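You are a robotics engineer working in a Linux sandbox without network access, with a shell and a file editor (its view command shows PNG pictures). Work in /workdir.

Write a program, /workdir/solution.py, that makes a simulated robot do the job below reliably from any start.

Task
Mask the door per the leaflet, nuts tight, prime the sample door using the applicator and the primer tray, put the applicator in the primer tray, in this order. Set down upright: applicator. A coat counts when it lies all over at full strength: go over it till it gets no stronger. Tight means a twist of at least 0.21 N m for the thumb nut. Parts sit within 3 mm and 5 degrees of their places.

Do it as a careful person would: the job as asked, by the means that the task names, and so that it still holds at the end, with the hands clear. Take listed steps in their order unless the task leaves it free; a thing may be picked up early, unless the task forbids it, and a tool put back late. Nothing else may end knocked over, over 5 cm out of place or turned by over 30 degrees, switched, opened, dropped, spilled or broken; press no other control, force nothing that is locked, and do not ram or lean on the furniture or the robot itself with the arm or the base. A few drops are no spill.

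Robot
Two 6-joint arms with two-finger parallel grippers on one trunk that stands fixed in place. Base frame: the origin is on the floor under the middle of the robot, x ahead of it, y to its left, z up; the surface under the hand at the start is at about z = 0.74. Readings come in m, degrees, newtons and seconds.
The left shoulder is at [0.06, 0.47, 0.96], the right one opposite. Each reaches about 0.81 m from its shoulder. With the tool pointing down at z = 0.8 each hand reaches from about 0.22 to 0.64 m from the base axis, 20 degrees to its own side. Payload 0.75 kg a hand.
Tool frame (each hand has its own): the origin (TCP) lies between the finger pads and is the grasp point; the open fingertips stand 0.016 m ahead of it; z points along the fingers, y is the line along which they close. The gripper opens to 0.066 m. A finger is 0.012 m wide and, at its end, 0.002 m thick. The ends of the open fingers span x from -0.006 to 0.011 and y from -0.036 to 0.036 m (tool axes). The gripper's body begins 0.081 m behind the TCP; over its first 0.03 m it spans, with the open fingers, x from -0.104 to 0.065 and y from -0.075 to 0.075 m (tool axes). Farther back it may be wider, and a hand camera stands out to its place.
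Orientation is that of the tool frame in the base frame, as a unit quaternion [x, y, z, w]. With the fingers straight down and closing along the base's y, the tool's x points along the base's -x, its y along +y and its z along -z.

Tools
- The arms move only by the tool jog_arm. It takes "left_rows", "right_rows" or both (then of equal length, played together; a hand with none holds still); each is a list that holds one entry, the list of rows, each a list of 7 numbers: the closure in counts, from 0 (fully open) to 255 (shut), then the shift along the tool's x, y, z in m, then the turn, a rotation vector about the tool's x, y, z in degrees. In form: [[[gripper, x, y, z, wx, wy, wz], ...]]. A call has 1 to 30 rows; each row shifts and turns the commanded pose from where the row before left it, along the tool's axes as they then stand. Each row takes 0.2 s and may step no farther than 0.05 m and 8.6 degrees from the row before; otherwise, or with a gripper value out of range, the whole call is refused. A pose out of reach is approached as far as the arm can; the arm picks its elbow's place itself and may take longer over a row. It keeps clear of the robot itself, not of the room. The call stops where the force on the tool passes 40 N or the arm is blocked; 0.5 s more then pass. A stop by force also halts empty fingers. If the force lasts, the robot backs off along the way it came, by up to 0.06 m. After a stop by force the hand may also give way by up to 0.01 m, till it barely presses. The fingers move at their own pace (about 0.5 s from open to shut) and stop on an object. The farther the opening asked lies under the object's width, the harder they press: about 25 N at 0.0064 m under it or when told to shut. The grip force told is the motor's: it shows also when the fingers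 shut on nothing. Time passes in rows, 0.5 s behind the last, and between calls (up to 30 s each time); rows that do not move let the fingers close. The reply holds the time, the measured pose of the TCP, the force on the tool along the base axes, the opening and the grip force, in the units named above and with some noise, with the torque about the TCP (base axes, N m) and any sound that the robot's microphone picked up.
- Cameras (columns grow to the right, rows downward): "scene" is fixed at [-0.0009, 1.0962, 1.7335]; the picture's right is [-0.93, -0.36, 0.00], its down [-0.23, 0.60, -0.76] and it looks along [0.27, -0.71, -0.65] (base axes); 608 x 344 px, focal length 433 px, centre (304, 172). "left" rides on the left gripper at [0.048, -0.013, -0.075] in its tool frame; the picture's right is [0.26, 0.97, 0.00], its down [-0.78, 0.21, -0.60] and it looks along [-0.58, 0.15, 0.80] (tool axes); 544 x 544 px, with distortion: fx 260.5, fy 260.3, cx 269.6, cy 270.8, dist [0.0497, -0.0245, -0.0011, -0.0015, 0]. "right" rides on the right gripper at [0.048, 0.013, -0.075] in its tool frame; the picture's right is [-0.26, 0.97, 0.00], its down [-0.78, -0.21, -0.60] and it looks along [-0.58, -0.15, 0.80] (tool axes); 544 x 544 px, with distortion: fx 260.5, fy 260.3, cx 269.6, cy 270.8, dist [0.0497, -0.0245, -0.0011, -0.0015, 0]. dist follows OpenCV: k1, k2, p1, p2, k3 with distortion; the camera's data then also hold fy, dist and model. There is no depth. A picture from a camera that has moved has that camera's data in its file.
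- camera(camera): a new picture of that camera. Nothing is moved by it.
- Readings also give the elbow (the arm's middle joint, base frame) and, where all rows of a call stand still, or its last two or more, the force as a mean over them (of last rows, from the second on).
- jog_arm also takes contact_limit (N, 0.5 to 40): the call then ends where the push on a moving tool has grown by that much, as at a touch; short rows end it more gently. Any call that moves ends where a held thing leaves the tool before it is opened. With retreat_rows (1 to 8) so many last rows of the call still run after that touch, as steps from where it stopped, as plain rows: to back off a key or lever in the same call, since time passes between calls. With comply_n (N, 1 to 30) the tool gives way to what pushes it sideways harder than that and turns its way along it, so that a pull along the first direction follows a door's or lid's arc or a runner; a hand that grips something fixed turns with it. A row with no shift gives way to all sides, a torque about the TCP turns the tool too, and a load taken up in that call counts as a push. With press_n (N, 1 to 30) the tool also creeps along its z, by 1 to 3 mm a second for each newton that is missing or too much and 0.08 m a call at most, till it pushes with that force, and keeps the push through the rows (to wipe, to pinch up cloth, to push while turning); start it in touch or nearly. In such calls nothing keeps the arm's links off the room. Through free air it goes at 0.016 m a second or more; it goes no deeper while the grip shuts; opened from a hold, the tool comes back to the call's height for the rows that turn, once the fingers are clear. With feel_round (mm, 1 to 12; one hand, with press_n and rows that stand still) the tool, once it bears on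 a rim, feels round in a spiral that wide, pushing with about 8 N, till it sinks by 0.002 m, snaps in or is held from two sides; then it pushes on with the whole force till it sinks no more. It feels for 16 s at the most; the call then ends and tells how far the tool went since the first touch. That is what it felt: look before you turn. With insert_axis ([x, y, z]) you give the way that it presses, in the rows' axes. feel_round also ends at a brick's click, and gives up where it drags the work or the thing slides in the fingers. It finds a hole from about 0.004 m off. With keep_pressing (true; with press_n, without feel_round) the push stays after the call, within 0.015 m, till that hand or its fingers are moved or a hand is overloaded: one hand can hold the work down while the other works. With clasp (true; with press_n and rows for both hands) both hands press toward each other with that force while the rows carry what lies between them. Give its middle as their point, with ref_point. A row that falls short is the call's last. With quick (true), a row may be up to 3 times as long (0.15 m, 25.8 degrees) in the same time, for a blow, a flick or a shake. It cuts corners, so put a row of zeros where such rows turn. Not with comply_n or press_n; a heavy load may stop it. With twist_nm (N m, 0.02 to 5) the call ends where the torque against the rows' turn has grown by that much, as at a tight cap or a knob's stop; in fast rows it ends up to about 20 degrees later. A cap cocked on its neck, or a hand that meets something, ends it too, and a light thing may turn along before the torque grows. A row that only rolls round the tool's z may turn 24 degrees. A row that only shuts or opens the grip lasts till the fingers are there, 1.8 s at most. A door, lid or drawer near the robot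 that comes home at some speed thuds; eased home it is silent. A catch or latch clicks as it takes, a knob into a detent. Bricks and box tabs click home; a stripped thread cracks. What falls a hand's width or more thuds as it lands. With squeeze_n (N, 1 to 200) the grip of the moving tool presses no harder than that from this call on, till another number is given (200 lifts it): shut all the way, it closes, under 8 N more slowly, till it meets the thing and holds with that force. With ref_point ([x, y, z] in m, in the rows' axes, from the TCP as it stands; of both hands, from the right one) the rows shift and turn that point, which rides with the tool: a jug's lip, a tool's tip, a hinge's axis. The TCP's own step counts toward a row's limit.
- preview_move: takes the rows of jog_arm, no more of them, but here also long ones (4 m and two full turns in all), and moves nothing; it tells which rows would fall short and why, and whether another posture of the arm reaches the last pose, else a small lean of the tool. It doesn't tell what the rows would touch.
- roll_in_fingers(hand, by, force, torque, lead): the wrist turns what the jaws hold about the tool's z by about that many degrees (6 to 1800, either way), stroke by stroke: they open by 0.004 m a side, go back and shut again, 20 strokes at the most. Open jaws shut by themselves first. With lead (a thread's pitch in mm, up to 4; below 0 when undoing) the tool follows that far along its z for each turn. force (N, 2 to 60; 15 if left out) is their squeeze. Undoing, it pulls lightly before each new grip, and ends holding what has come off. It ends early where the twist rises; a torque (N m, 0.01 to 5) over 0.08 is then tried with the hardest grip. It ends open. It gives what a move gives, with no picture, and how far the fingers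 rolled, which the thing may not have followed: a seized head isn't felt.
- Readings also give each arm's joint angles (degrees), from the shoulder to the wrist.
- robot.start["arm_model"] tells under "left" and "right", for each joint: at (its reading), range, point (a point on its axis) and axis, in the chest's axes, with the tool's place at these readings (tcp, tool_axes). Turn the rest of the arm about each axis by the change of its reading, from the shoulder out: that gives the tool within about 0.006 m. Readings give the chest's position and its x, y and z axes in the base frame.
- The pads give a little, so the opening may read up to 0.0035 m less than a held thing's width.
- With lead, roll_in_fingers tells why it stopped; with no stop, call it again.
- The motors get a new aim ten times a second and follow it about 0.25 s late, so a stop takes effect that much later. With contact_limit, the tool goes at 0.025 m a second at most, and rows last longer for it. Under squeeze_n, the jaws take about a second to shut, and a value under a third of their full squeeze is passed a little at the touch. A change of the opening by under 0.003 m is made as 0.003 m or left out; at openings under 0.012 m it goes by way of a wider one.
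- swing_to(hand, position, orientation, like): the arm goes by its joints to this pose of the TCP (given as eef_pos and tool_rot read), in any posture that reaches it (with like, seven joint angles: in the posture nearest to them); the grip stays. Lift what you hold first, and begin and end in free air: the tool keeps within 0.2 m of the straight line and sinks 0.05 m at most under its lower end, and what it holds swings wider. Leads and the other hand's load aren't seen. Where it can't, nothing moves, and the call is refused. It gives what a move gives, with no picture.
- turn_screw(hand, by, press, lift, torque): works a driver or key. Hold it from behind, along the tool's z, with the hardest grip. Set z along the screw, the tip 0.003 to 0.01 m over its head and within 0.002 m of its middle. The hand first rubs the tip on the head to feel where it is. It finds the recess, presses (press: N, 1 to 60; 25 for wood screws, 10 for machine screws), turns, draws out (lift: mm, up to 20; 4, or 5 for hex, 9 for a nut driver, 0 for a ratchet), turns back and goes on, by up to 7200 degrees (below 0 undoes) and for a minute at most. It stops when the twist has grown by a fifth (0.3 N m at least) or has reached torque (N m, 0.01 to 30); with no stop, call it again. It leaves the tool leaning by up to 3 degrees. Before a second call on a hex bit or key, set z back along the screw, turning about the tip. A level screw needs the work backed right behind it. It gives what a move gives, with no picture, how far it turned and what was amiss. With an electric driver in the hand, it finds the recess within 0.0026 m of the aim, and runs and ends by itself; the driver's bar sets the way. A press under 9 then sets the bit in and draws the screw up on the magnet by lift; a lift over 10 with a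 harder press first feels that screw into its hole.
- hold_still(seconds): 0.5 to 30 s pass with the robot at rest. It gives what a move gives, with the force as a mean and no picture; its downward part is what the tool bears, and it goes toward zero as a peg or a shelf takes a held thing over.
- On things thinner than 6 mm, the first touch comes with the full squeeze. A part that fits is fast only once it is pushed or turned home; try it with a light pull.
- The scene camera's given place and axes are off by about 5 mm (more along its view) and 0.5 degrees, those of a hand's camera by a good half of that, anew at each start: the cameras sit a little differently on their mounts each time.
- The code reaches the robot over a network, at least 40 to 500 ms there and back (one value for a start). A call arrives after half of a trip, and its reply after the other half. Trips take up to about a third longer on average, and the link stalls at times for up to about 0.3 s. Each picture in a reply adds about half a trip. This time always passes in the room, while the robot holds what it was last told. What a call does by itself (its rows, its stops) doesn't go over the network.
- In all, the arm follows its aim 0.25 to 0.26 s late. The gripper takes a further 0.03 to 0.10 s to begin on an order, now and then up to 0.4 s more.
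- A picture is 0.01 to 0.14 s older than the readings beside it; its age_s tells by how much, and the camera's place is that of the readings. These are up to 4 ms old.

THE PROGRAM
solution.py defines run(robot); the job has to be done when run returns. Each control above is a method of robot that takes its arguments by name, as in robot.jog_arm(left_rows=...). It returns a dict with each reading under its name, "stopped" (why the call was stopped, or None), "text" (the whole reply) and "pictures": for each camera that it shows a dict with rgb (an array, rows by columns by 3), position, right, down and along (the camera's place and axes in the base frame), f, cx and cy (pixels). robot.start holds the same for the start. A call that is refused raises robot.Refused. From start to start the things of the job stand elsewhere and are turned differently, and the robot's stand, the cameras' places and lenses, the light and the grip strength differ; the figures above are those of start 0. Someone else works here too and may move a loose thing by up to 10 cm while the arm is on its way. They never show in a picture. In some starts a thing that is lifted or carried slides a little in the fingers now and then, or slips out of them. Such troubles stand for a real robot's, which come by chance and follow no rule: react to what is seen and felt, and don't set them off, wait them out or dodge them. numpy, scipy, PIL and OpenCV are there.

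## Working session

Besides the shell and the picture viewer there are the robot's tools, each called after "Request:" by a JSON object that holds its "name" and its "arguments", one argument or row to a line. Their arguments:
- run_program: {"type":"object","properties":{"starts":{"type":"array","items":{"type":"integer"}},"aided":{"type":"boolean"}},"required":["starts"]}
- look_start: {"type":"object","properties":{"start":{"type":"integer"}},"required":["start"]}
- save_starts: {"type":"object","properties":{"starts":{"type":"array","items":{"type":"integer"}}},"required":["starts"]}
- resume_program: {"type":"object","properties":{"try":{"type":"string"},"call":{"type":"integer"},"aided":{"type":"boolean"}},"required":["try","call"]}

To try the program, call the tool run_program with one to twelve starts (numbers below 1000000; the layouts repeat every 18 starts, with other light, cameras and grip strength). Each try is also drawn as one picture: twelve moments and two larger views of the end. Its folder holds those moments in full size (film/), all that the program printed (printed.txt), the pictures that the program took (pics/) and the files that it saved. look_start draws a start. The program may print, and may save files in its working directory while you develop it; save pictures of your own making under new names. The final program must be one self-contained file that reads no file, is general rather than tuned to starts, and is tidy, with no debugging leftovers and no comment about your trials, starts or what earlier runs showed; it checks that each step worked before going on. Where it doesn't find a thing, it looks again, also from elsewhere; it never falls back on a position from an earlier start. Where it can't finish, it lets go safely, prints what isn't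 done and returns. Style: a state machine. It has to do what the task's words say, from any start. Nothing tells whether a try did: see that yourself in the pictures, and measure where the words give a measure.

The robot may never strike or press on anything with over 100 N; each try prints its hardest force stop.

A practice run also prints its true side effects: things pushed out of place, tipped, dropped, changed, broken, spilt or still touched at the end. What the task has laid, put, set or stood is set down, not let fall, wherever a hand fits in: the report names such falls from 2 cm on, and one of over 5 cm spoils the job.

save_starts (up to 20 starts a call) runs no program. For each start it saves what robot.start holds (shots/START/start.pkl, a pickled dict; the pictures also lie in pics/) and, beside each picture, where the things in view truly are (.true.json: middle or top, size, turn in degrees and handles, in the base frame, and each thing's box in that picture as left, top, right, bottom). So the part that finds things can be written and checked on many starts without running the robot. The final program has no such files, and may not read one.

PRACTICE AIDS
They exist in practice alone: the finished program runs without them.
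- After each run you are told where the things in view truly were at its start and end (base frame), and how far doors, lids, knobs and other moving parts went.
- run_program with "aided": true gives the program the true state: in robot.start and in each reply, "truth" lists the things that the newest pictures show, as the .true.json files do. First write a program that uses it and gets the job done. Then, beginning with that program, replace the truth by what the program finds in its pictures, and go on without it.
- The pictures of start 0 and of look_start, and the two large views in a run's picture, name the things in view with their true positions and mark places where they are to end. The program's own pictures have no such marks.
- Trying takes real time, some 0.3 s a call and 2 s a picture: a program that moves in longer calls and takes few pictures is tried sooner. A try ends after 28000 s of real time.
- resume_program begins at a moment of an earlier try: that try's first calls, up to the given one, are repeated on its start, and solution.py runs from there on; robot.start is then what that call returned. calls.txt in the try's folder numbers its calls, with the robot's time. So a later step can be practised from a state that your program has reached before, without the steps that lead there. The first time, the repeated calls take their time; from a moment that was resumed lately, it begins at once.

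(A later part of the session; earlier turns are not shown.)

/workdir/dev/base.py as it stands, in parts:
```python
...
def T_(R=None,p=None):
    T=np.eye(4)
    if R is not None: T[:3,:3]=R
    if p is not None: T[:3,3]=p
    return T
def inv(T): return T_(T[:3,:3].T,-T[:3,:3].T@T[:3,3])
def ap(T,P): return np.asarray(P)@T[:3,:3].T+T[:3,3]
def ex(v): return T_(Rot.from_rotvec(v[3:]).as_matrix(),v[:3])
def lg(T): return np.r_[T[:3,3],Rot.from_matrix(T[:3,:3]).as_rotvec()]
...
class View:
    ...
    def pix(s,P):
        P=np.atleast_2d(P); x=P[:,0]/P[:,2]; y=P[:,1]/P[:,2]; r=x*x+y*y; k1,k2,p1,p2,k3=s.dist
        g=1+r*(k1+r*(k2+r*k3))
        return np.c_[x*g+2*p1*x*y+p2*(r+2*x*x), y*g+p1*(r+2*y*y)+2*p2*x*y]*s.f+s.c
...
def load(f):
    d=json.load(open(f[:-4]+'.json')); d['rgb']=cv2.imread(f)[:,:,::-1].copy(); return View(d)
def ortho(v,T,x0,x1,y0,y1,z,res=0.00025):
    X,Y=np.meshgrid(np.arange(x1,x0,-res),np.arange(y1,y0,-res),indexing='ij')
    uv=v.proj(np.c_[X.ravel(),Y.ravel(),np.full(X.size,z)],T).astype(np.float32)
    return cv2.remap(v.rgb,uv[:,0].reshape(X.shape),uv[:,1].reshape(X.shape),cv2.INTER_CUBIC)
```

View /workdir/view/a.png

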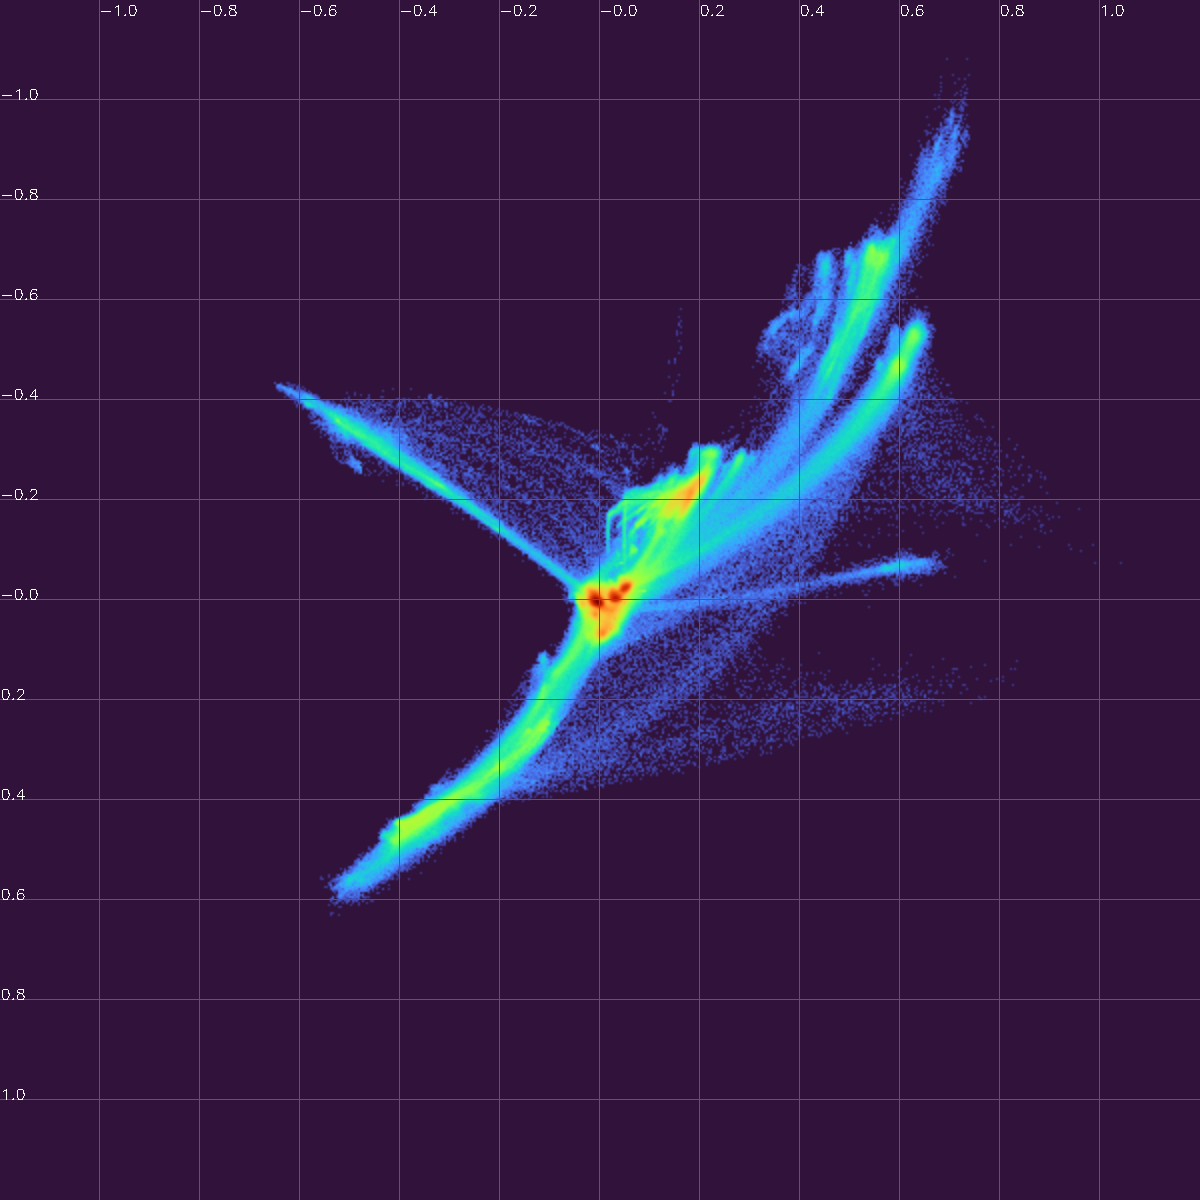

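```bash
cd /workdir/dev; cat > vis.py <<'EOF'
from base import *
def chroma(rgb):
    a=np.log(cv2.GaussianBlur(rgb.astype(np.float32),(0,0),0.8)+8)
    return a[...,0]-a[...,1], a[...,2]-a[...,1], np.exp(a.mean(2))-8
def cast(rgb):
    u,v,l=chroma(rgb); m=(l>62)&(l<227)&(np.hypot(u,v)<0.25)
    u,v=u[m],v[m]; c=np.array([np.median(u),np.median(v)])
    for _ in range(3):
        k=np.hypot(u-c[0],v-c[1])<0.1; c=np.array([np.median(u[k]),np.median(v[k])])
    return c
def classes(vw,c=None):
    if c is None: c=cast(vw.rgb)
    u,v,l=chroma(vw.rgb); u-=c[0]; v-=c[1]
    vw.l=l
    vw.m={'wood':(u-v>0.16)&(u-v<0.7)&(v<-0.1)&(l>70)&(u>-0.03),'orange':(u-v>0.62)&(v<-0.25)&(u>0.2)&(l>35),'blue':(v-u>0.24)&(v>0.14)&(l>45),'green':(u+v<-0.36)&(u<-0.2)&(l>30)}
    dark=(l<58)&(np.hypot(u,v)<0.35)
    dark=cv2.morphologyEx(dark.astype(np.uint8),cv2.MORPH_OPEN,np.ones((5,5),np.uint8))
    vw.block=cv2.dilate(dark,np.ones((5,5),np.uint8))>0
    vw.f32=vw.rgb.astype(np.float32)
    return vw
def samp(img,uv,mode=cv2.INTER_LINEAR,border=0):
    return cv2.remap(img,uv[...,0].astype(np.float32),uv[...,1].astype(np.float32),mode,borderValue=border)
def box_outline(lo,hi,eye,step=0.004,trim=0.003):
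    """silhouette of a box: points, tangents, inner points"""
    P=[];D=[];I=[]; lo=np.array(lo,float); hi=np.array(hi,float)
    for a in range(3):
        b,c=(a+1)%3,(a+2)%3
        for sb,vb in((-1,lo[b]),(1,hi[b])):
            for sc,vc in((-1,lo[c]),(1,hi[c])):
                if ((eye[b]-vb)*sb>0)==((eye[c]-vc)*sc>0): continue
                n=int((hi[a]-lo[a]-2*trim)/step)
                if n<2: continue
                p=np.zeros((n,3)); p[:,a]=np.linspace(lo[a]+trim,hi[a]-trim,n); p[:,b]=vb; p[:,c]=vc
                P.append(p); D.append(np.tile(np.eye(3)[a],(n,1))); i=np.zeros(3); i[b]=-sb; i[c]=-sc; I.append(np.tile(i,(n,1)))
    return np.vstack(P),np.vstack(D),np.vstack(I)
def find_edges(vw,T,P,D,I,cls,reach):
    Pc=ap(T,P); ok=(Pc[:,2]>0.02)&(np.abs(Pc[:,:2]).max(1)<1.15*Pc[:,2])
    P,D,I=P[ok],D[ok],I[ok]
    if len(P)==0: return P,np.zeros((0,2)),np.zeros((0,2)),0
    uv=vw.pix(ap(T,P)); d=vw.pix(ap(T,P+1e-4*D))-uv; i=vw.pix(ap(T,P+1e-4*I))-uv
    n=np.c_[d[:,1],-d[:,0]]; n/=np.linalg.norm(n,axis=1)[:,None]; n*=-np.sign((n*i).sum(1))[:,None]
    t=np.arange(-reach-2,reach+3.)
    pr=samp(vw.m[cls].astype(np.float32),uv[:,None]+t[None,:,None]*n[:,None])>0.5
    hit=pr[:,:-3]&pr[:,1:-2]&~pr[:,2:-1]&~pr[:,3:]; tt=t[1:-2]+0.5
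    cost=np.where(hit,np.abs(tt),1e3); k=cost.argmin(1); ok=cost.min(1)<1e3
    q=uv+tt[k][:,None]*n
    free=samp(vw.block.astype(np.float32),uv[:,None]+np.array([-3,0,3.])[None,:,None]*n[:,None],border=1).max(1)<0.01
    ok&=samp(vw.block.astype(np.float32),q[:,None]+np.array([-4,0,4.])[None,:,None]*n[:,None],border=1).max(1)<0.01
    s=np.arange(-4,4.01,0.25); tn=np.c_[-n[:,1],n[:,0]]
    col=sum(samp(vw.f32,(q+o*tn)[:,None]+s[None,:,None]*n[:,None],cv2.INTER_CUBIC) for o in(-1,0,1))/3
    dc=col[:,2:8].mean(1)-col[:,-8:-2].mean(1); mag=np.linalg.norm(dc,axis=1)+1e-6
    y=(col*dc[:,None]).sum(2)/mag[:,None]
    g=np.maximum(y[:,:-4]-y[:,4:],0); g=np.maximum(g-0.4*g.max(1,keepdims=True),0)
    off=(g*s[2:-2]).sum(1)/(g.sum(1)+1e-9)
    q=q+off[:,None]*n
    return P[ok],q[ok],n[ok],free.sum()
def fit(vw,T,parts,reaches=(30,16,8,4,3),sig=(0.02,0.1),dbg=False):
    """T: object->camera; parts: list of (lo,hi,cls)"""
    T0=T.copy()
    for reach in reaches:
      for rep in range(2):
        eye=inv(T)[:3,3]; E=[find_edges(vw,T,*box_outline(lo,hi,eye),cls,reach) for lo,hi,cls in parts]
        P,q,n=(np.vstack([e[k] for e in E]) for k in range(3)); nfree=sum(e[3] for e in E)
        if len(P)<12: return None
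        Tk=T.copy()
        def res(x):
            return ((vw.pix(ap(Tk@ex(x),P))-q)*n).sum(1)
        x=np.zeros(6)
        for it in range(6):
            r=res(x); J=np.array([(res(x+1e-6*e)-r)/1e-6 for e in np.eye(6)]).T
            sc=max(0.5,reach/6); w=1/(1+(r/sc)**2)/sc**2
            pr=lambda x: lg(T0@inv(Tk@ex(x)))/np.repeat(sig,3)
            r0=pr(x); J0=np.array([(pr(x+1e-6*e)-r0)/1e-6 for e in np.eye(6)]).T
            H=J.T@(J*w[:,None])+J0.T@J0
            x-=np.linalg.solve(H,J.T@(w*r)+J0.T@r0)
        T=Tk@ex(x)
    r=res(x); inl=np.abs(r)<1
    return dict(T=T,n=inl.sum(),free=nfree,rms=np.sqrt((r[inl]**2).mean()),H=J.T@(J*w[:,None]),P=P,q=q,r=r,nrm=n)
DOOR=[((-.09,-.12,-.018),(.09,.12,0),'wood')]
EOF
cat > m3.py <<'EOF'
from vis import *
D=T_(None,[.395,.13,.77]); out=[]
for n in ['002','007','009','011']:
    v=classes(load(f'../runs/002_start2/pics/{n}_left.png'))
    f=fit(v,inv(v.T)@D,DOOR); Tc=D@inv(f['T'])
    e=lg(inv(v.T)@Tc); print(n,f['n'],f['free'],f['rms'],e[:3]*1000,np.degrees(e[3:]), np.sqrt(np.diag(np.linalg.inv(f['H']))))
    o=ortho(v,inv(f['T']),-.14,.14,-.15,.15,0,0.00035)[:,:,::-1].copy()
    for x in (-.09,-.045,.045,.09): cv2.line(o,(0,round((.14-x)/.00035)),(30,round((.14-x)/.00035)),(0,0,255)); cv2.line(o,(400,round((.14-x)/.00035)),(430,round((.14-x)/.00035)),(0,0,255))
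    for y in (-.12,-.075,.075,.12): cv2.line(o,(round((.15-y)/.00035),380),(round((.15-y)/.00035),420),(0,0,255))
    out.append(o)
cv2.imwrite('../view/a.png',np.vstack([np.hstack(out[:2]),np.hstack(out[2:])]))
EOF
python3 m3.py
```

```text
002 135 138 0.12863876948990938 [-3.9702  3.3778  3.0459] [-0.4207  2.9479 -0.2566] [0.0001 0.0001 0.0002 0.0021 0.0032 0.0007]
007 176 182 0.11581198689426345 [-3.8937  0.4305  3.1202] [-0.1717  3.8104 -1.3753] [0.0001 0.0001 0.0001 0.0021 0.002  0.0008]
009 145 150 0.13372910755268108 [-5.9813  6.1056 -2.4098] [-1.213   2.386  -0.8356] [0.0001 0.0001 0.0001 0.0014 0.0013 0.0005]
011 97 117 0.21744214449038138 [-1.2077  0.7415  1.9404] [0.4152 1.8582 0.5535] [0.0001 0.0001 0.0002 0.0013 0.0025 0.001 ]
```

View /workdir/view/a.png

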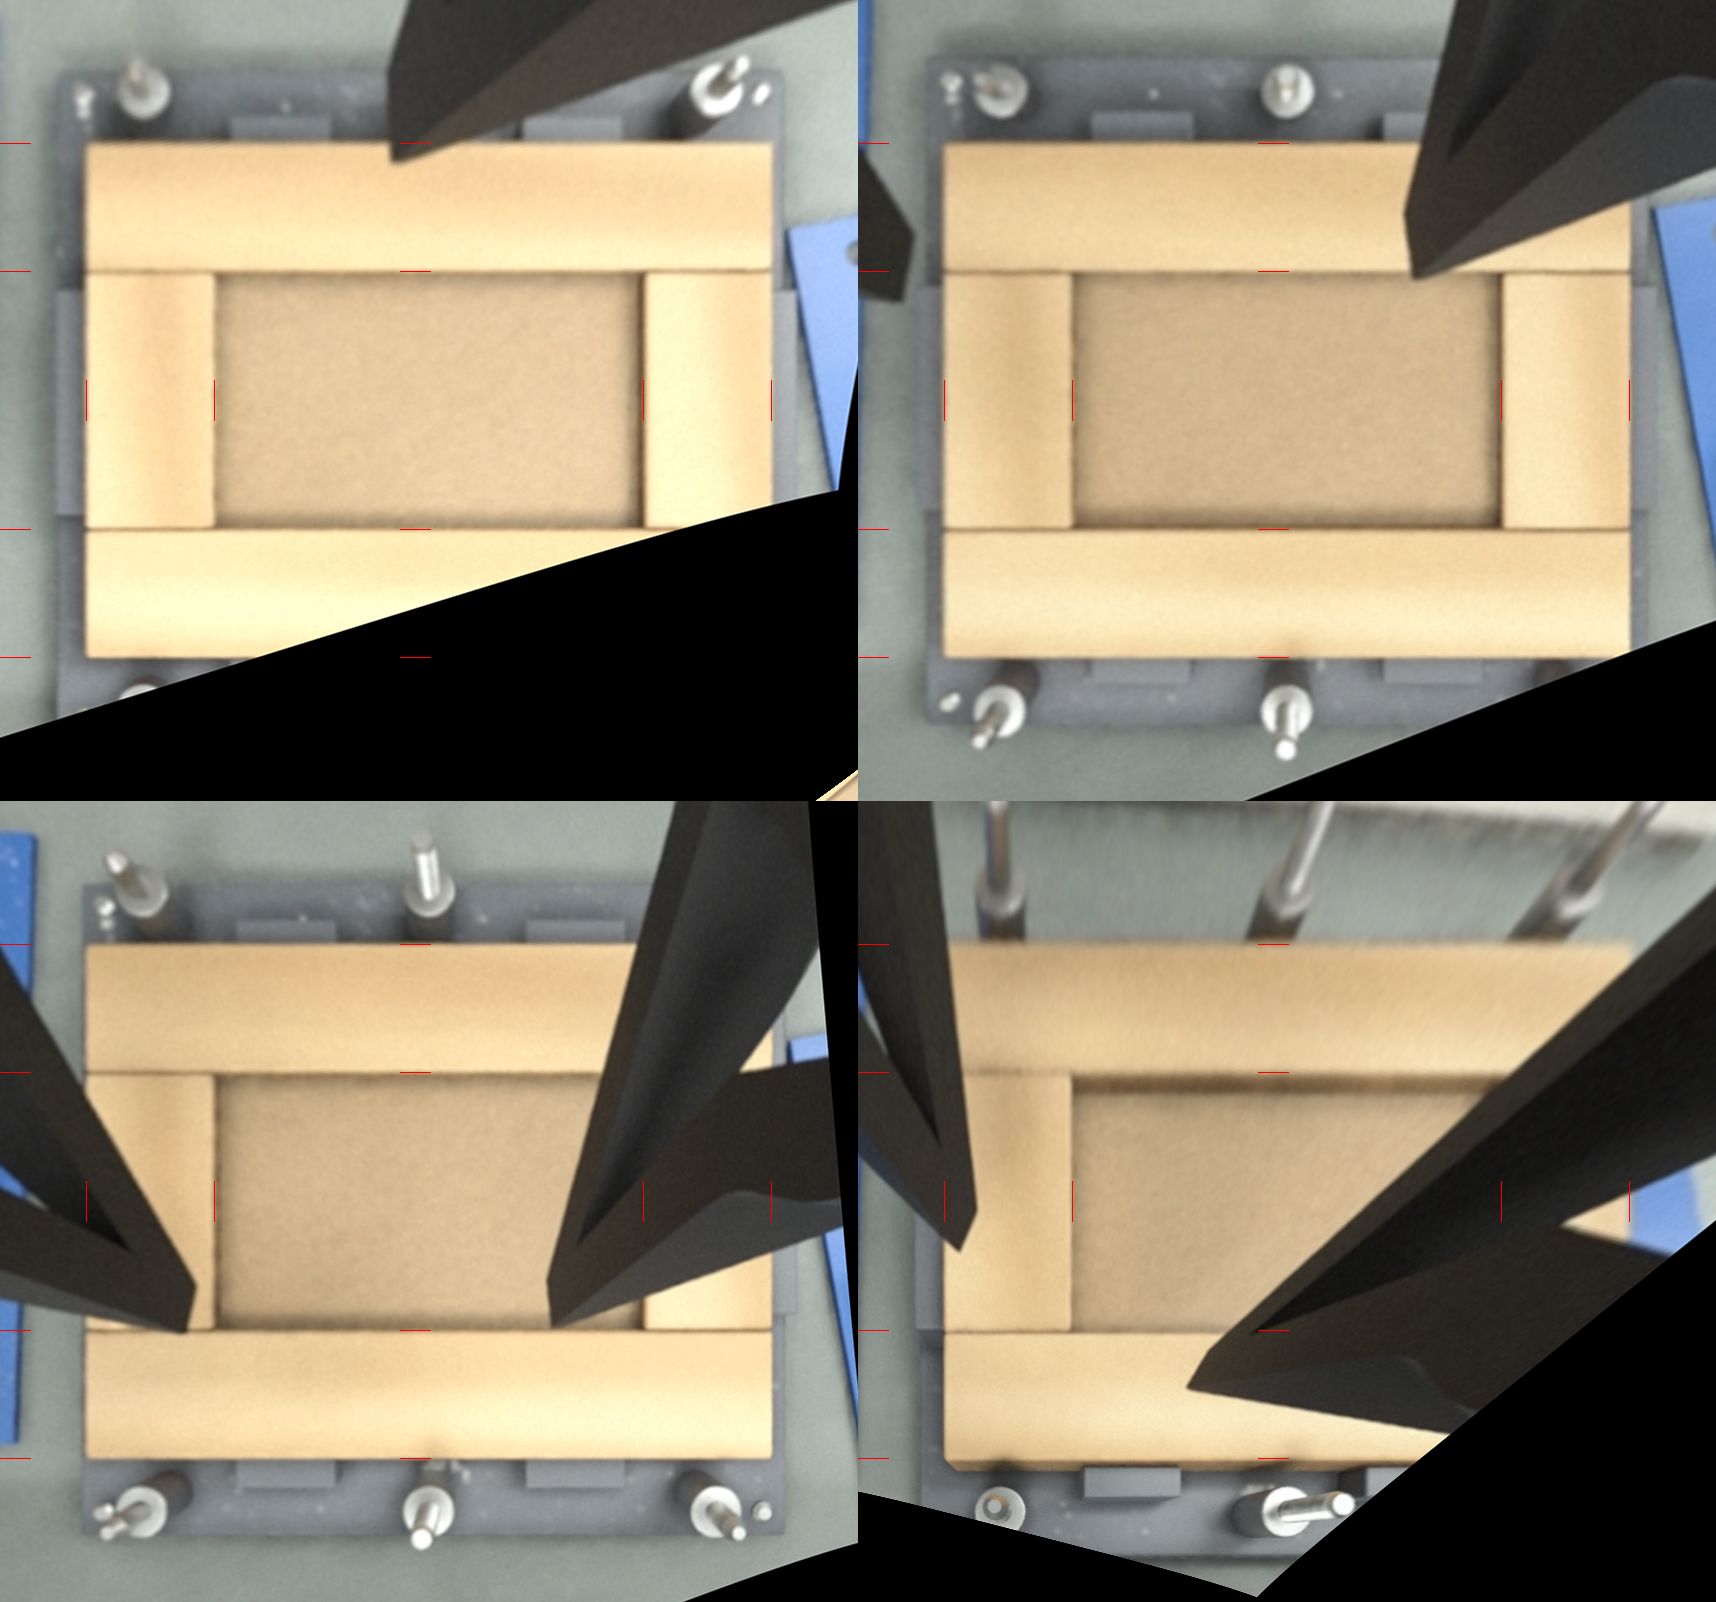

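```bash
cd /workdir/dev; cat > m4.py <<'EOF'
from vis import *
D=T_(None,[.395,.13,.77]); C={}
for n in ['002','007','009','011']:
    v=classes(load(f'../runs/002_start2/pics/{n}_left.png'))
    f=fit(v,inv(v.T)@D,DOOR); C[n]=inv(f['T'])[:3,3]
def tri(obs):
    A=np.zeros((3,3));b=np.zeros(3)
    for n,(c,r) in obs.items():
        p=np.array([.14-r*.00035,.15-c*.00035,0]); d=p-C[n]; d/=np.linalg.norm(d); M=np.eye(3)-np.outer(d,d); A+=M; b+=M@p
    return np.linalg.solve(A,b)*1000
print(C)
print('stud',tri({'007':(1286-858,749),'009':(422,738),'011':(485,704)}))
print('pin nl',tri({'007':(979-858,742),'009':(107,733),'011':(136,706)}))
print('shoulder nl',tri({'007':(999-858,711),'009':(142,711),'011':(142,710)}))
print('shoulder stud',tri({'007':(1287-858,711),'009':(428,711),'011':(428,711)}))
print('recess', tri({'011':(400,293)}|{'009':(400,277)}))
out=[]
for n,cls,c,yaw,sz,th in [('014','blue',(.425,.319),-2,(.122,.025),.003),('014','orange',(.384,.418),-1,(.125,.0385),.004),('016','orange',(.384,.418),-1,(.125,.0385),.004),('019','orange',(.384,.418),-1,(.125,.0385),.004),('009','blue',(.425,.319),-2,(.122,.025),.003),('011','blue',(.425,.319),-2,(.122,.025),.003)]:
    v=classes(load(f'../runs/002_start2/pics/{n}_left.png'))
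    S=T_(rz(yaw),[*c,.74+th])
    f=fit(v,inv(v.T)@S,[((-sz[0],-sz[1],-.002),(sz[0],sz[1],0),cls)])
    print(n,cls,f['n'],f['free'],f['rms'],inv(f['T'])[:3,3])
    o=ortho(v,inv(f['T']),-.13,.13,-.045,.045,0,0.00025)[:,:,::-1].copy()
    o=cv2.resize(o,(300,1040*300//360)) if False else o
    out.append(o)
cv2.imwrite('../view/a.png',np.hstack(out))
EOF
python3 m4.py
```

```text
{'002': array([-0.039 ,  0.0536,  0.2957]), '007': array([ 0.0522, -0.0015,  0.2644]), '009': array([-0.0311, -0.0182,  0.1869]), '011': array([-0.1206,  0.089 ,  0.1122])}
stud [-108.8701    0.0403   20.2894]
pin nl [-108.9366  100.6534   16.7306]
shoulder nl [-108.6194  100.287     0.3633]
shoulder stud [-108.8717    0.0525   -0.093 ]
recess [42.7657  9.0682 -2.4568]
014 blue 140 140 0.10315787071613823 [-0.0486 -0.0047  0.2462]
014 orange 140 141 0.11292645825232313 [-0.0057 -0.1022  0.243 ]
016 orange 150 151 0.09397468946600529 [-0.0234 -0.005   0.2343]
019 orange 147 147 0.09009647445683668 [-0.1445 -0.0357  0.1206]
009 blue 60 70 0.22449661711830704 [-0.052  -0.2076  0.2152]
011 blue 61 65 0.25738391985872244 [-0.1486 -0.1019  0.1439]
```

View /workdir/view/a.png

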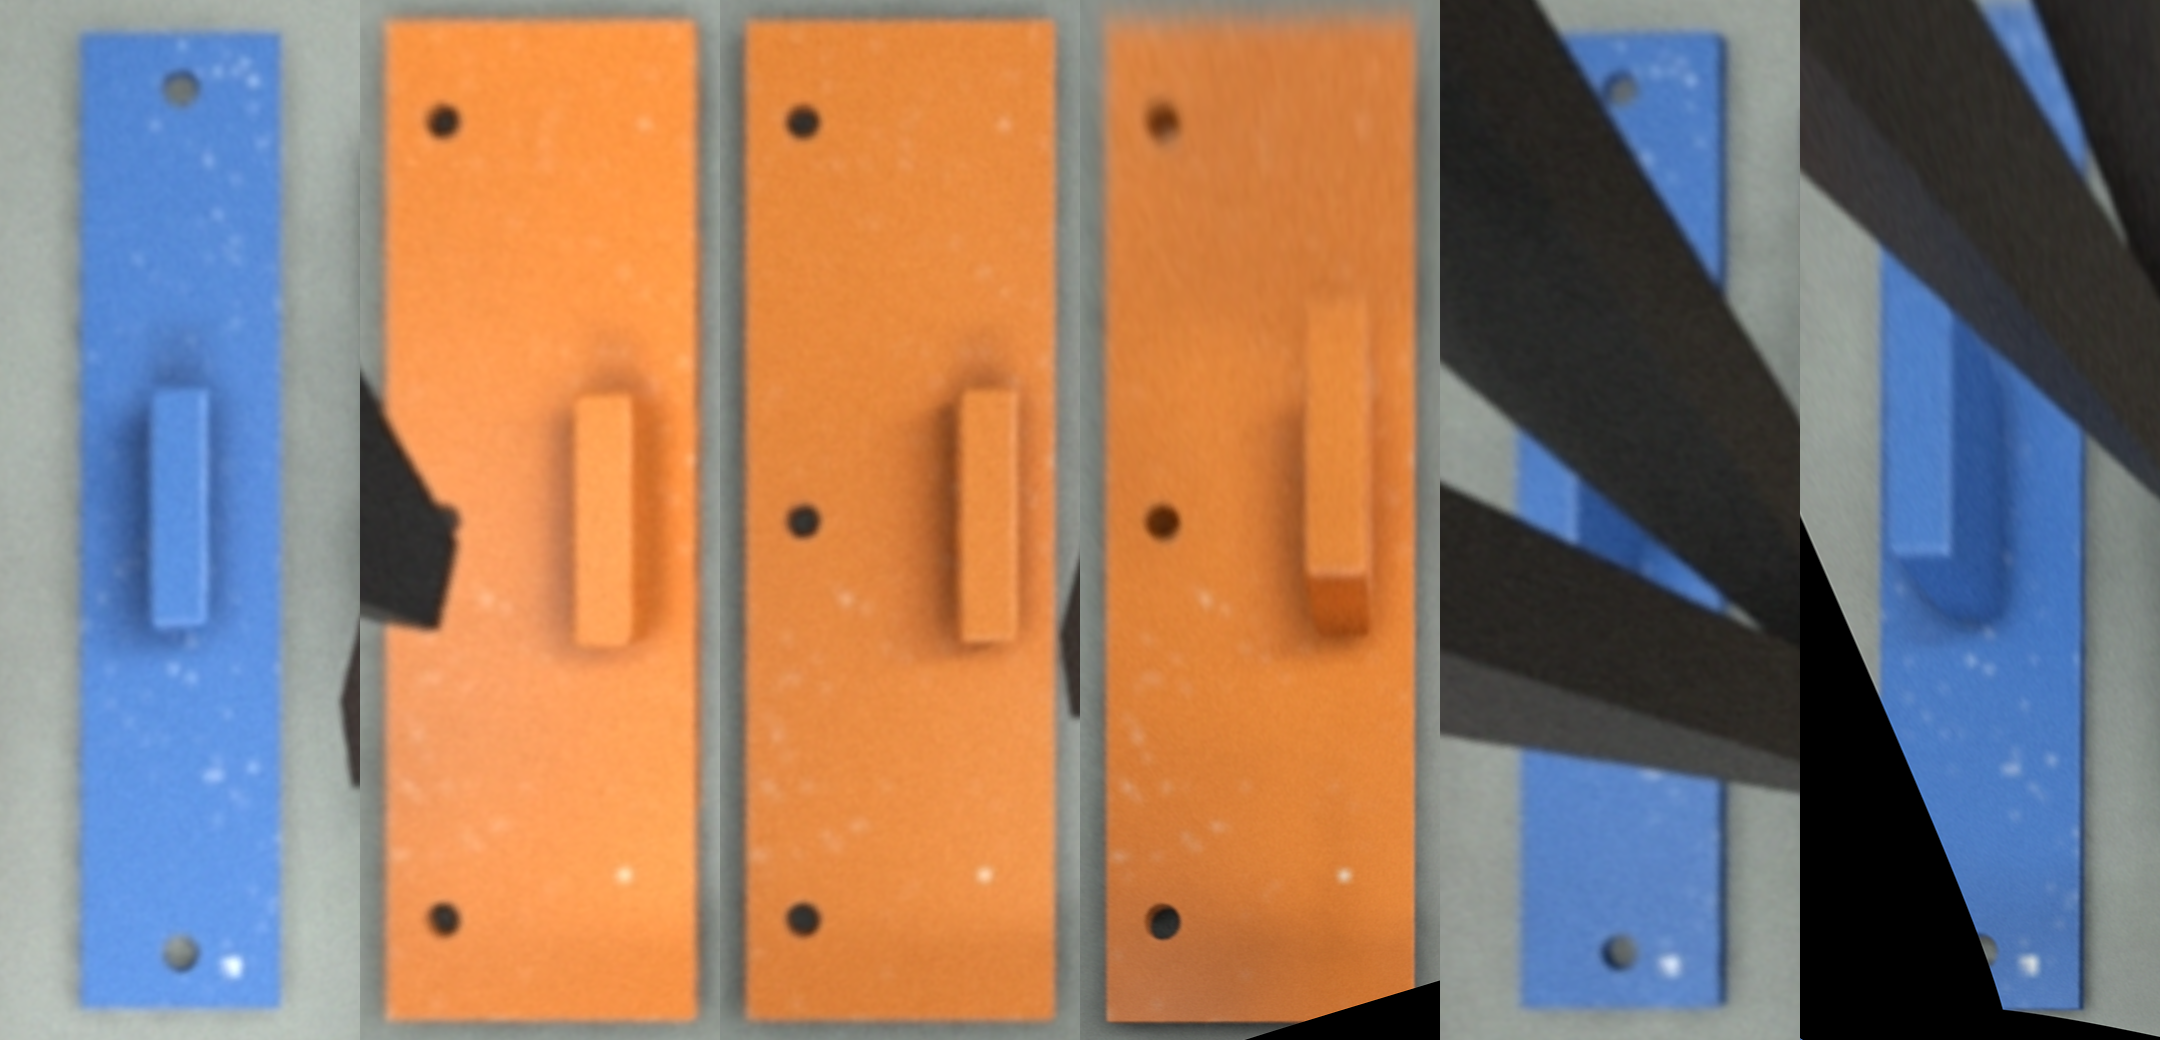

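```bash
cd /workdir/dev; cat > m5.py <<'EOF'
from base import *
for st in (0,5):
  s=pickle.load(open(f'../shots/{st}/start.pkl','rb'))
  for h in ('left','right'):
    m=s['arm_model'][h]; T=np.eye(4); pts=[];axs=[]
    for a,p,w in zip(m['at'],m['point'],m['axis']):
        pts.append(ap(T,p)); axs.append(T[:3,:3]@w)
        R=Rot.from_rotvec(-np.radians(a)*np.array(w)).as_matrix(); T=T@T_(R,p-R@p)
    print(h); print(np.c_[pts,axs]); print(ap(T,m['tcp']), (T[:3,:3]@np.array(m['tool_axes']).T))
    p=s['pictures'][h]; v=View(p); Tt=T_(Rot.from_quat(s[h+'_tool_rot']).as_matrix(),s[h+'_eef_pos']); print(inv(Tt)@v.T)
EOF
python3 m5.py
```

```text
left
[[ 0.06    0.47   -0.0481  0.      0.     -1.    ]
 [ 0.06    0.47    0.     -0.0001  1.      0.    ]
 [ 0.06    0.47    0.      0.      0.      0.    ]
 [ 0.1195  0.47    0.3    -0.0001  1.     -0.    ]
 [ 0.1195  0.47    0.5     0.0001  0.     -1.    ]
 [ 0.1195  0.47    0.6    -0.      1.     -0.    ]
 [ 0.1195  0.47    0.7047  0.0001  0.     -1.    ]]
[0.1194 0.47   0.7997] [[ 1.      0.0007 -0.0009]
 [-0.0007  1.     -0.    ]
 [ 0.0009  0.      1.    ]]
[[ 0.2551 -0.7765 -0.5761  0.0474]
 [ 0.9669  0.2059  0.1506 -0.0133]
 [ 0.0017 -0.5955  0.8033 -0.0753]
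 [ 0.      0.      0.      1.    ]]
right
[[ 0.06   -0.47   -0.048   0.      0.      1.    ]
 [ 0.06   -0.47    0.      0.      1.      0.    ]
 [ 0.06   -0.47    0.      0.      0.      0.    ]
 [ 0.1195 -0.47    0.3     0.      1.     -0.    ]
 [ 0.1195 -0.47    0.5     0.0001 -0.      0.9999]
 [ 0.1195 -0.47    0.6001  0.0001  1.      0.0001]
 [ 0.1195 -0.47    0.7049 -0.     -0.0001  1.    ]]
[ 0.1195 -0.47    0.7999] [[ 1.     -0.0006 -0.0007]
 [ 0.0007  1.     -0.0001]
 [ 0.0007  0.0001  1.    ]]
[[-0.2583 -0.7756 -0.5759  0.0476]
 [ 0.9661 -0.2066 -0.1549  0.0134]
 [ 0.0012 -0.5964  0.8027 -0.0746]
 [ 0.      0.      0.      1.    ]]
left
[[ 0.06    0.47   -0.048   0.      0.     -1.    ]
 [ 0.06    0.47   -0.     -0.      1.      0.    ]
 [ 0.06    0.47   -0.      0.      0.      0.    ]
 [ 0.1196  0.47    0.3    -0.      1.      0.    ]
 [ 0.1197  0.47    0.5    -0.0002 -0.     -1.    ]
 [ 0.1197  0.47    0.6    -0.      1.     -0.    ]
 [ 0.1198  0.47    0.7048 -0.0002 -0.     -1.    ]]
[0.1197 0.4699 0.7998] [[ 1.      0.0007 -0.0006]
 [-0.0007  1.      0.    ]
 [ 0.0006 -0.      1.    ]]
[[ 0.2569 -0.7748 -0.5777  0.0475]
 [ 0.9664  0.2055  0.1541 -0.0122]
 [-0.0006 -0.5979  0.8016 -0.0753]
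 [ 0.      0.      0.      1.    ]]
right
[[ 0.06   -0.47   -0.0481  0.      0.      1.    ]
 [ 0.06   -0.47    0.     -0.0001  1.      0.    ]
 [ 0.06   -0.47    0.      0.      0.      0.    ]
 [ 0.1195 -0.47    0.3    -0.0001  1.      0.    ]
 [ 0.1195 -0.4701  0.5    -0.     -0.0001  1.    ]
 [ 0.1195 -0.47    0.6    -0.0002  1.      0.0001]
 [ 0.1195 -0.4701  0.7047  0.     -0.0001  1.    ]]
[ 0.1195 -0.47    0.7997] [[ 1.     -0.001  -0.0008]
 [ 0.0009  1.     -0.0001]
 [ 0.0008  0.0001  1.    ]]
[[-0.2547 -0.7753 -0.5779  0.0488]
 [ 0.967  -0.2044 -0.152   0.0135]
 [-0.0003 -0.5975  0.8018 -0.0747]
 [ 0.      0.      0.      1.    ]]
```

```bash
cd /workdir/dev; cat > kin.py <<'EOF'
from base import *
def Rx(a): c,s=np.cos(a),np.sin(a); return np.array([[1,0,0],[0,c,-s],[0,s,c]])
def Ry(a): c,s=np.cos(a),np.sin(a); return np.array([[c,0,s],[0,1,0],[-s,0,c]])
def Rz(a): c,s=np.cos(a),np.sin(a); return np.array([[c,-s,0],[s,c,0],[0,0,1]])
SH={'left':np.array([.06,.47,.96]),'right':np.array([.06,-.47,.96])}
SG={'left':np.array([-1,1,1,-1,1,-1.]),'right':np.ones(6)}
UP=np.array([.0595,0,.3]); L1=np.linalg.norm(UP); A1=np.arctan2(.0595,.3); L2=.3; L3=.1998
LO=np.radians([-175,-104,2,-175,-105,-175]); HI=np.radians([175,70,178,175,126,175])
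def chain(h,q):
    R=Rz(q[0]); ax=[R[:,2]]; p=SH[h]; pts=[p,p]
    ax.append(R[:,1]); R=R@Ry(q[1]); p=p+R@UP; pts.append(p); ax.append(R[:,1])
    R=R@Ry(q[2]); p=p+R[:,2]*L2; pts+= [p,p,p]; ax.append(R[:,2]); R=R@Rz(q[3]); ax.append(R[:,1]); R=R@Ry(q[4]); ax.append(R[:,2]); R=R@Rz(q[5])
    return T_(R,p+R[:,2]*L3),np.array(pts),np.array(ax)
def fk(h,q): return chain(h,q)[0]
def ik(h,T):
    w=T[:3,3]-L3*T[:3,2]-SH[h]; d=np.linalg.norm(w)
    if d>=L1+L2: return None
    q0=np.arctan2(w[1],w[0]); el=np.arctan2(np.hypot(w[0],w[1]),w[2])
    a=np.arccos(np.clip((L1*L1+d*d-L2*L2)/(2*L1*d),-1,1)); b=np.arccos(np.clip((d*d-L1*L1-L2*L2)/(2*L1*L2),-1,1))
    q1=el-a-A1; q2=b+A1
    M=(Rz(q0)@Ry(q1+q2)).T@T[:3,:3]
    return np.array([q0,q1,q2,np.arctan2(M[1,2],M[0,2]),np.arccos(np.clip(M[2,2],-1,1)),np.arctan2(M[2,1],-M[2,0])])
def joints(r,h): return np.radians(np.delete(r[h+'_joint angles'],2))*SG[h]
def pose(r,h): return T_(Rot.from_quat(r[h+'_tool_rot']).as_matrix(),r[h+'_eef_pos'])
DOWN=np.diag([-1.,1.,-1.])
def ori(yaw=0,pitch=0,roll=0): return Rz(np.radians(yaw))@Ry(-np.radians(pitch))@Rx(np.radians(roll))@DOWN
def rows_to(T0,T1,grip=0,step=0.03,turn=7.0):
    rv=Rot.from_matrix(T0[:3,:3].T@T1[:3,:3]).as_rotvec(); dp=T1[:3,3]-T0[:3,3]
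    n=int(max(1,np.ceil(np.linalg.norm(dp)/step),np.ceil(np.degrees(np.linalg.norm(rv))/turn)))
    rows=[]; R=T0[:3,:3]
    for i in range(n):
        rows.append([grip,*map(float,R.T@dp/n),*map(float,np.degrees(rv/n))]); R=R@Rot.from_rotvec(rv/n).as_matrix()
    return rows
EOF
cat > mk.sh <<'EOF'
#!/bin/bash
# concatenate dev modules into one exploration program
cd /workdir/dev; cat "$@" | grep -v -E '^from (base|kin|vis|arm) import' > ../solution.py
EOF
chmod +x mk.sh
cat > e2.py <<'EOF'
from kin import *
def run(robot):
    rng=np.random.default_rng(0); r=robot.start
    cmd={h:pose(r,h) for h in SH}; log=[]
    def go(Ts,tag,still=0):
        kw={h+'_rows':rows_to(cmd[h],T) for h,T in Ts.items()}
        n=max(map(len,kw.values()))+still
        kw={k:[v+[[0]*7]*(n-len(v))] for k,v in kw.items()}
        r=robot.jog_arm(**kw); cmd.update(Ts); r.pop('truth',None); log.append((tag,dict(cmd),r)); return r
    for pl,pr,pitch in (((.40,.2,.86),(.40,-.2,.86),0),((.52,.13,.86),(.52,-.15,.86),25),((.30,.4,.88),(.30,-.4,.88),0)):
        T0={'left':T_(ori(-30,pitch),pl),'right':T_(ori(30,pitch),pr)}
        go(T0,'base'); go(T0,'still',3); robot.hold_still(seconds=3); go(T0,'still')
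        q0={h:ik(h,T0[h]) for h in SH}
        for a in (0.5,1,1.5,2,2.5,3,3.5,3,2.5,2,1.5,1,.5,0,-.5,-1,-1.5,-2,-2.5,-2,-1.5,-1,-.5,0,.5,1,1.5,2):
            go({h:fk(h,q0[h]+np.radians(a)*np.array([1,-1,1,1,1,1])) for h in SH},'ramp')
        for k in range(10):
            go({h:fk(h,q0[h]+np.radians(rng.normal(size=6)*1.5)) for h in SH},'rand')
    pickle.dump(log,open('log.pkl','wb'))
EOF
./mk.sh base.py kin.py e2.py; python3 -c "
from kin import *
s=pickle.load(open('../shots/0/start.pkl','rb'))
for h in SH: print(np.degrees(ik(h,pose(s,h))),np.degrees(joints(s,h)))"
```

```text
[-56.304   40.5662  35.7098  -0.0984 104.6139 -56.3281] [-56.3  40.5  35.8  -0.1 104.6 -56.3]
[39.1467  1.9052 96.6949  0.0389 81.8113 38.9119] [39.1  1.9 96.7  0.1 81.8 39. ]
```

Request:
{"name": "run_program", "arguments": {
  "starts": [2,4],
  "aided": true
}}

```text
start 2: the program ran to its end; ended at 143 s after 126 calls; force stops 0; side effects: none; picture: runs/003_start2/film.png
truly, at the start (base frame, m): end shield middle [0.425, 0.319, 0.75], turned -92.0 degrees; side shield middle [0.384, 0.418, 0.751], turned -1.0 degrees; end shield middle [0.348, -0.057, 0.75], turned -80.0 degrees; side shield middle [0.382, 0.622, 0.751], turned 29.0 degrees; thumb nut middle [0.386, -0.304, 0.754], turned -116.0 degrees; thumb nut middle [0.668, -0.171, 0.754], turned -67.0 degrees; applicator middle [0.28, -0.173, 0.769], turned 23.0 degrees; sample door middle [0.395, 0.13, 0.761], turned -90.0 degrees; primer tray middle [0.485, -0.185, 0.749], turned -90.0 degrees; mask tray top [0.485, -0.185, 0.744], turned -90.0 degrees; leaflet middle [0.689, 0.13, 0.873], turned -95.0 degrees
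truly, at the end (base frame, m): end shield middle [0.425, 0.319, 0.75], turned -92.0 degrees; side shield middle [0.384, 0.418, 0.751], turned -1.0 degrees; end shield middle [0.348, -0.057, 0.75], turned -80.0 degrees; side shield middle [0.382, 0.622, 0.751], turned 29.0 degrees; thumb nut middle [0.386, -0.304, 0.754], turned -116.0 degrees; thumb nut middle [0.668, -0.171, 0.754], turned -67.0 degrees; applicator middle [0.28, -0.173, 0.769], turned 23.0 degrees; sample door middle [0.395, 0.13, 0.761], turned -90.0 degrees; primer tray middle [0.485, -0.185, 0.749], turned -90.0 degrees; mask tray top [0.485, -0.185, 0.744], turned -90.0 degrees

start 4: the program ran to its end; ended at 127 s after 126 calls; force stops 0; side effects: none; picture: runs/003_start4/film.png
truly, at the start (base frame, m): end shield middle [0.412, 0.353, 0.75], turned -88.0 degrees; side shield middle [0.575, 0.448, 0.751], turned -3.0 degrees; end shield middle [0.434, -0.033, 0.75], turned -91.0 degrees; side shield middle [0.436, 0.632, 0.751], turned -39.0 degrees; thumb nut middle [0.419, -0.12, 0.754], turned -175.0 degrees; thumb nut middle [0.284, 0.093, 0.754], turned -22.0 degrees; applicator middle [0.448, -0.364, 0.769], turned 130.0 degrees; sample door middle [0.445, 0.13, 0.761], turned -90.0 degrees; primer tray middle [0.458, -0.229, 0.749], turned 174.0 degrees; mask tray top [0.458, -0.229, 0.744], turned 174.0 degrees
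truly, at the end (base frame, m): end shield middle [0.412, 0.353, 0.75], turned -88.0 degrees; side shield middle [0.575, 0.448, 0.751], turned -3.0 degrees; end shield middle [0.434, -0.033, 0.75], turned -91.0 degrees; side shield middle [0.436, 0.632, 0.751], turned -39.0 degrees; thumb nut middle [0.419, -0.12, 0.754], turned -175.0 degrees; thumb nut middle [0.284, 0.093, 0.754], turned -22.0 degrees; applicator middle [0.448, -0.364, 0.769], turned 130.0 degrees; sample door middle [0.445, 0.13, 0.761], turned -90.0 degrees; primer tray middle [0.458, -0.229, 0.749], turned 174.0 degrees; mask tray top [0.458, -0.229, 0.744], turned 174.0 degrees
```

```bash
cd /workdir/dev; cat > plot.py <<'EOF'
import numpy as np, cv2
COL=[(0,0,220),(0,160,0),(220,0,0),(0,160,200),(200,0,200),(160,160,0),(0,0,0)]
def panel(series,title='',W=600,H=260,lines=True):
    im=np.full((H,W,3),255,np.uint8)
    xs=np.concatenate([np.asarray(s[0],float) for s in series]); ys=np.concatenate([np.asarray(s[1],float) for s in series])
    x0,x1,y0,y1=xs.min(),xs.max()+1e-9,ys.min(),ys.max()+1e-9
    f=lambda x,y:(int(45+(x-x0)/(x1-x0)*(W-55)),int(H-20-(y-y0)/(y1-y0)*(H-40)))
    for t in np.linspace(y0,y1,5): cv2.line(im,f(x0,t),f(x1,t),(225,225,225)); cv2.putText(im,'%.2f'%t,(0,f(x0,t)[1]+4),0,.38,(0,0,0))
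    for t in np.linspace(x0,x1,5): cv2.putText(im,'%.2f'%t,(f(t,y0)[0]-25,H-5),0,.38,(0,0,0))
    if y0<0<y1: cv2.line(im,f(x0,0),f(x1,0),(150,150,150))
    for k,(x,y) in enumerate(series):
        p=[f(a,b) for a,b in zip(x,y)]
        for a in p: cv2.circle(im,a,2,COL[k%7],-1)
        if lines: cv2.polylines(im,[np.array(p,np.int32)],False,COL[k%7])
    cv2.putText(im,title,(60,14),0,.45,(0,0,0)); return im
def grid(ps,cols,out='/workdir/view/a.png'):
    while len(ps)%cols: ps.append(np.full_like(ps[0],255))
    cv2.imwrite(out,np.vstack([np.hstack(ps[i:i+cols]) for i in range(0,len(ps),cols)]))
EOF
cat > m6.py <<'EOF'
from kin import *
from plot import *
ps=[]
L=[pickle.load(open(f'../runs/003_start{s}/log.pkl','rb')) for s in (2,4)]
for j in range(6):
  for h in SH:
    ser=[]
    for log in L:
        e=[np.degrees(joints(r,h)-ik(h,c[h]))[j] for t,c,r in log]; ser.append((np.arange(len(e)),e))
    ps.append(panel(ser,f'{h} j{j} meas-cmd',900,240))
grid(ps,2)
EOF
python3 m6.py
```

```text
(no output)
```

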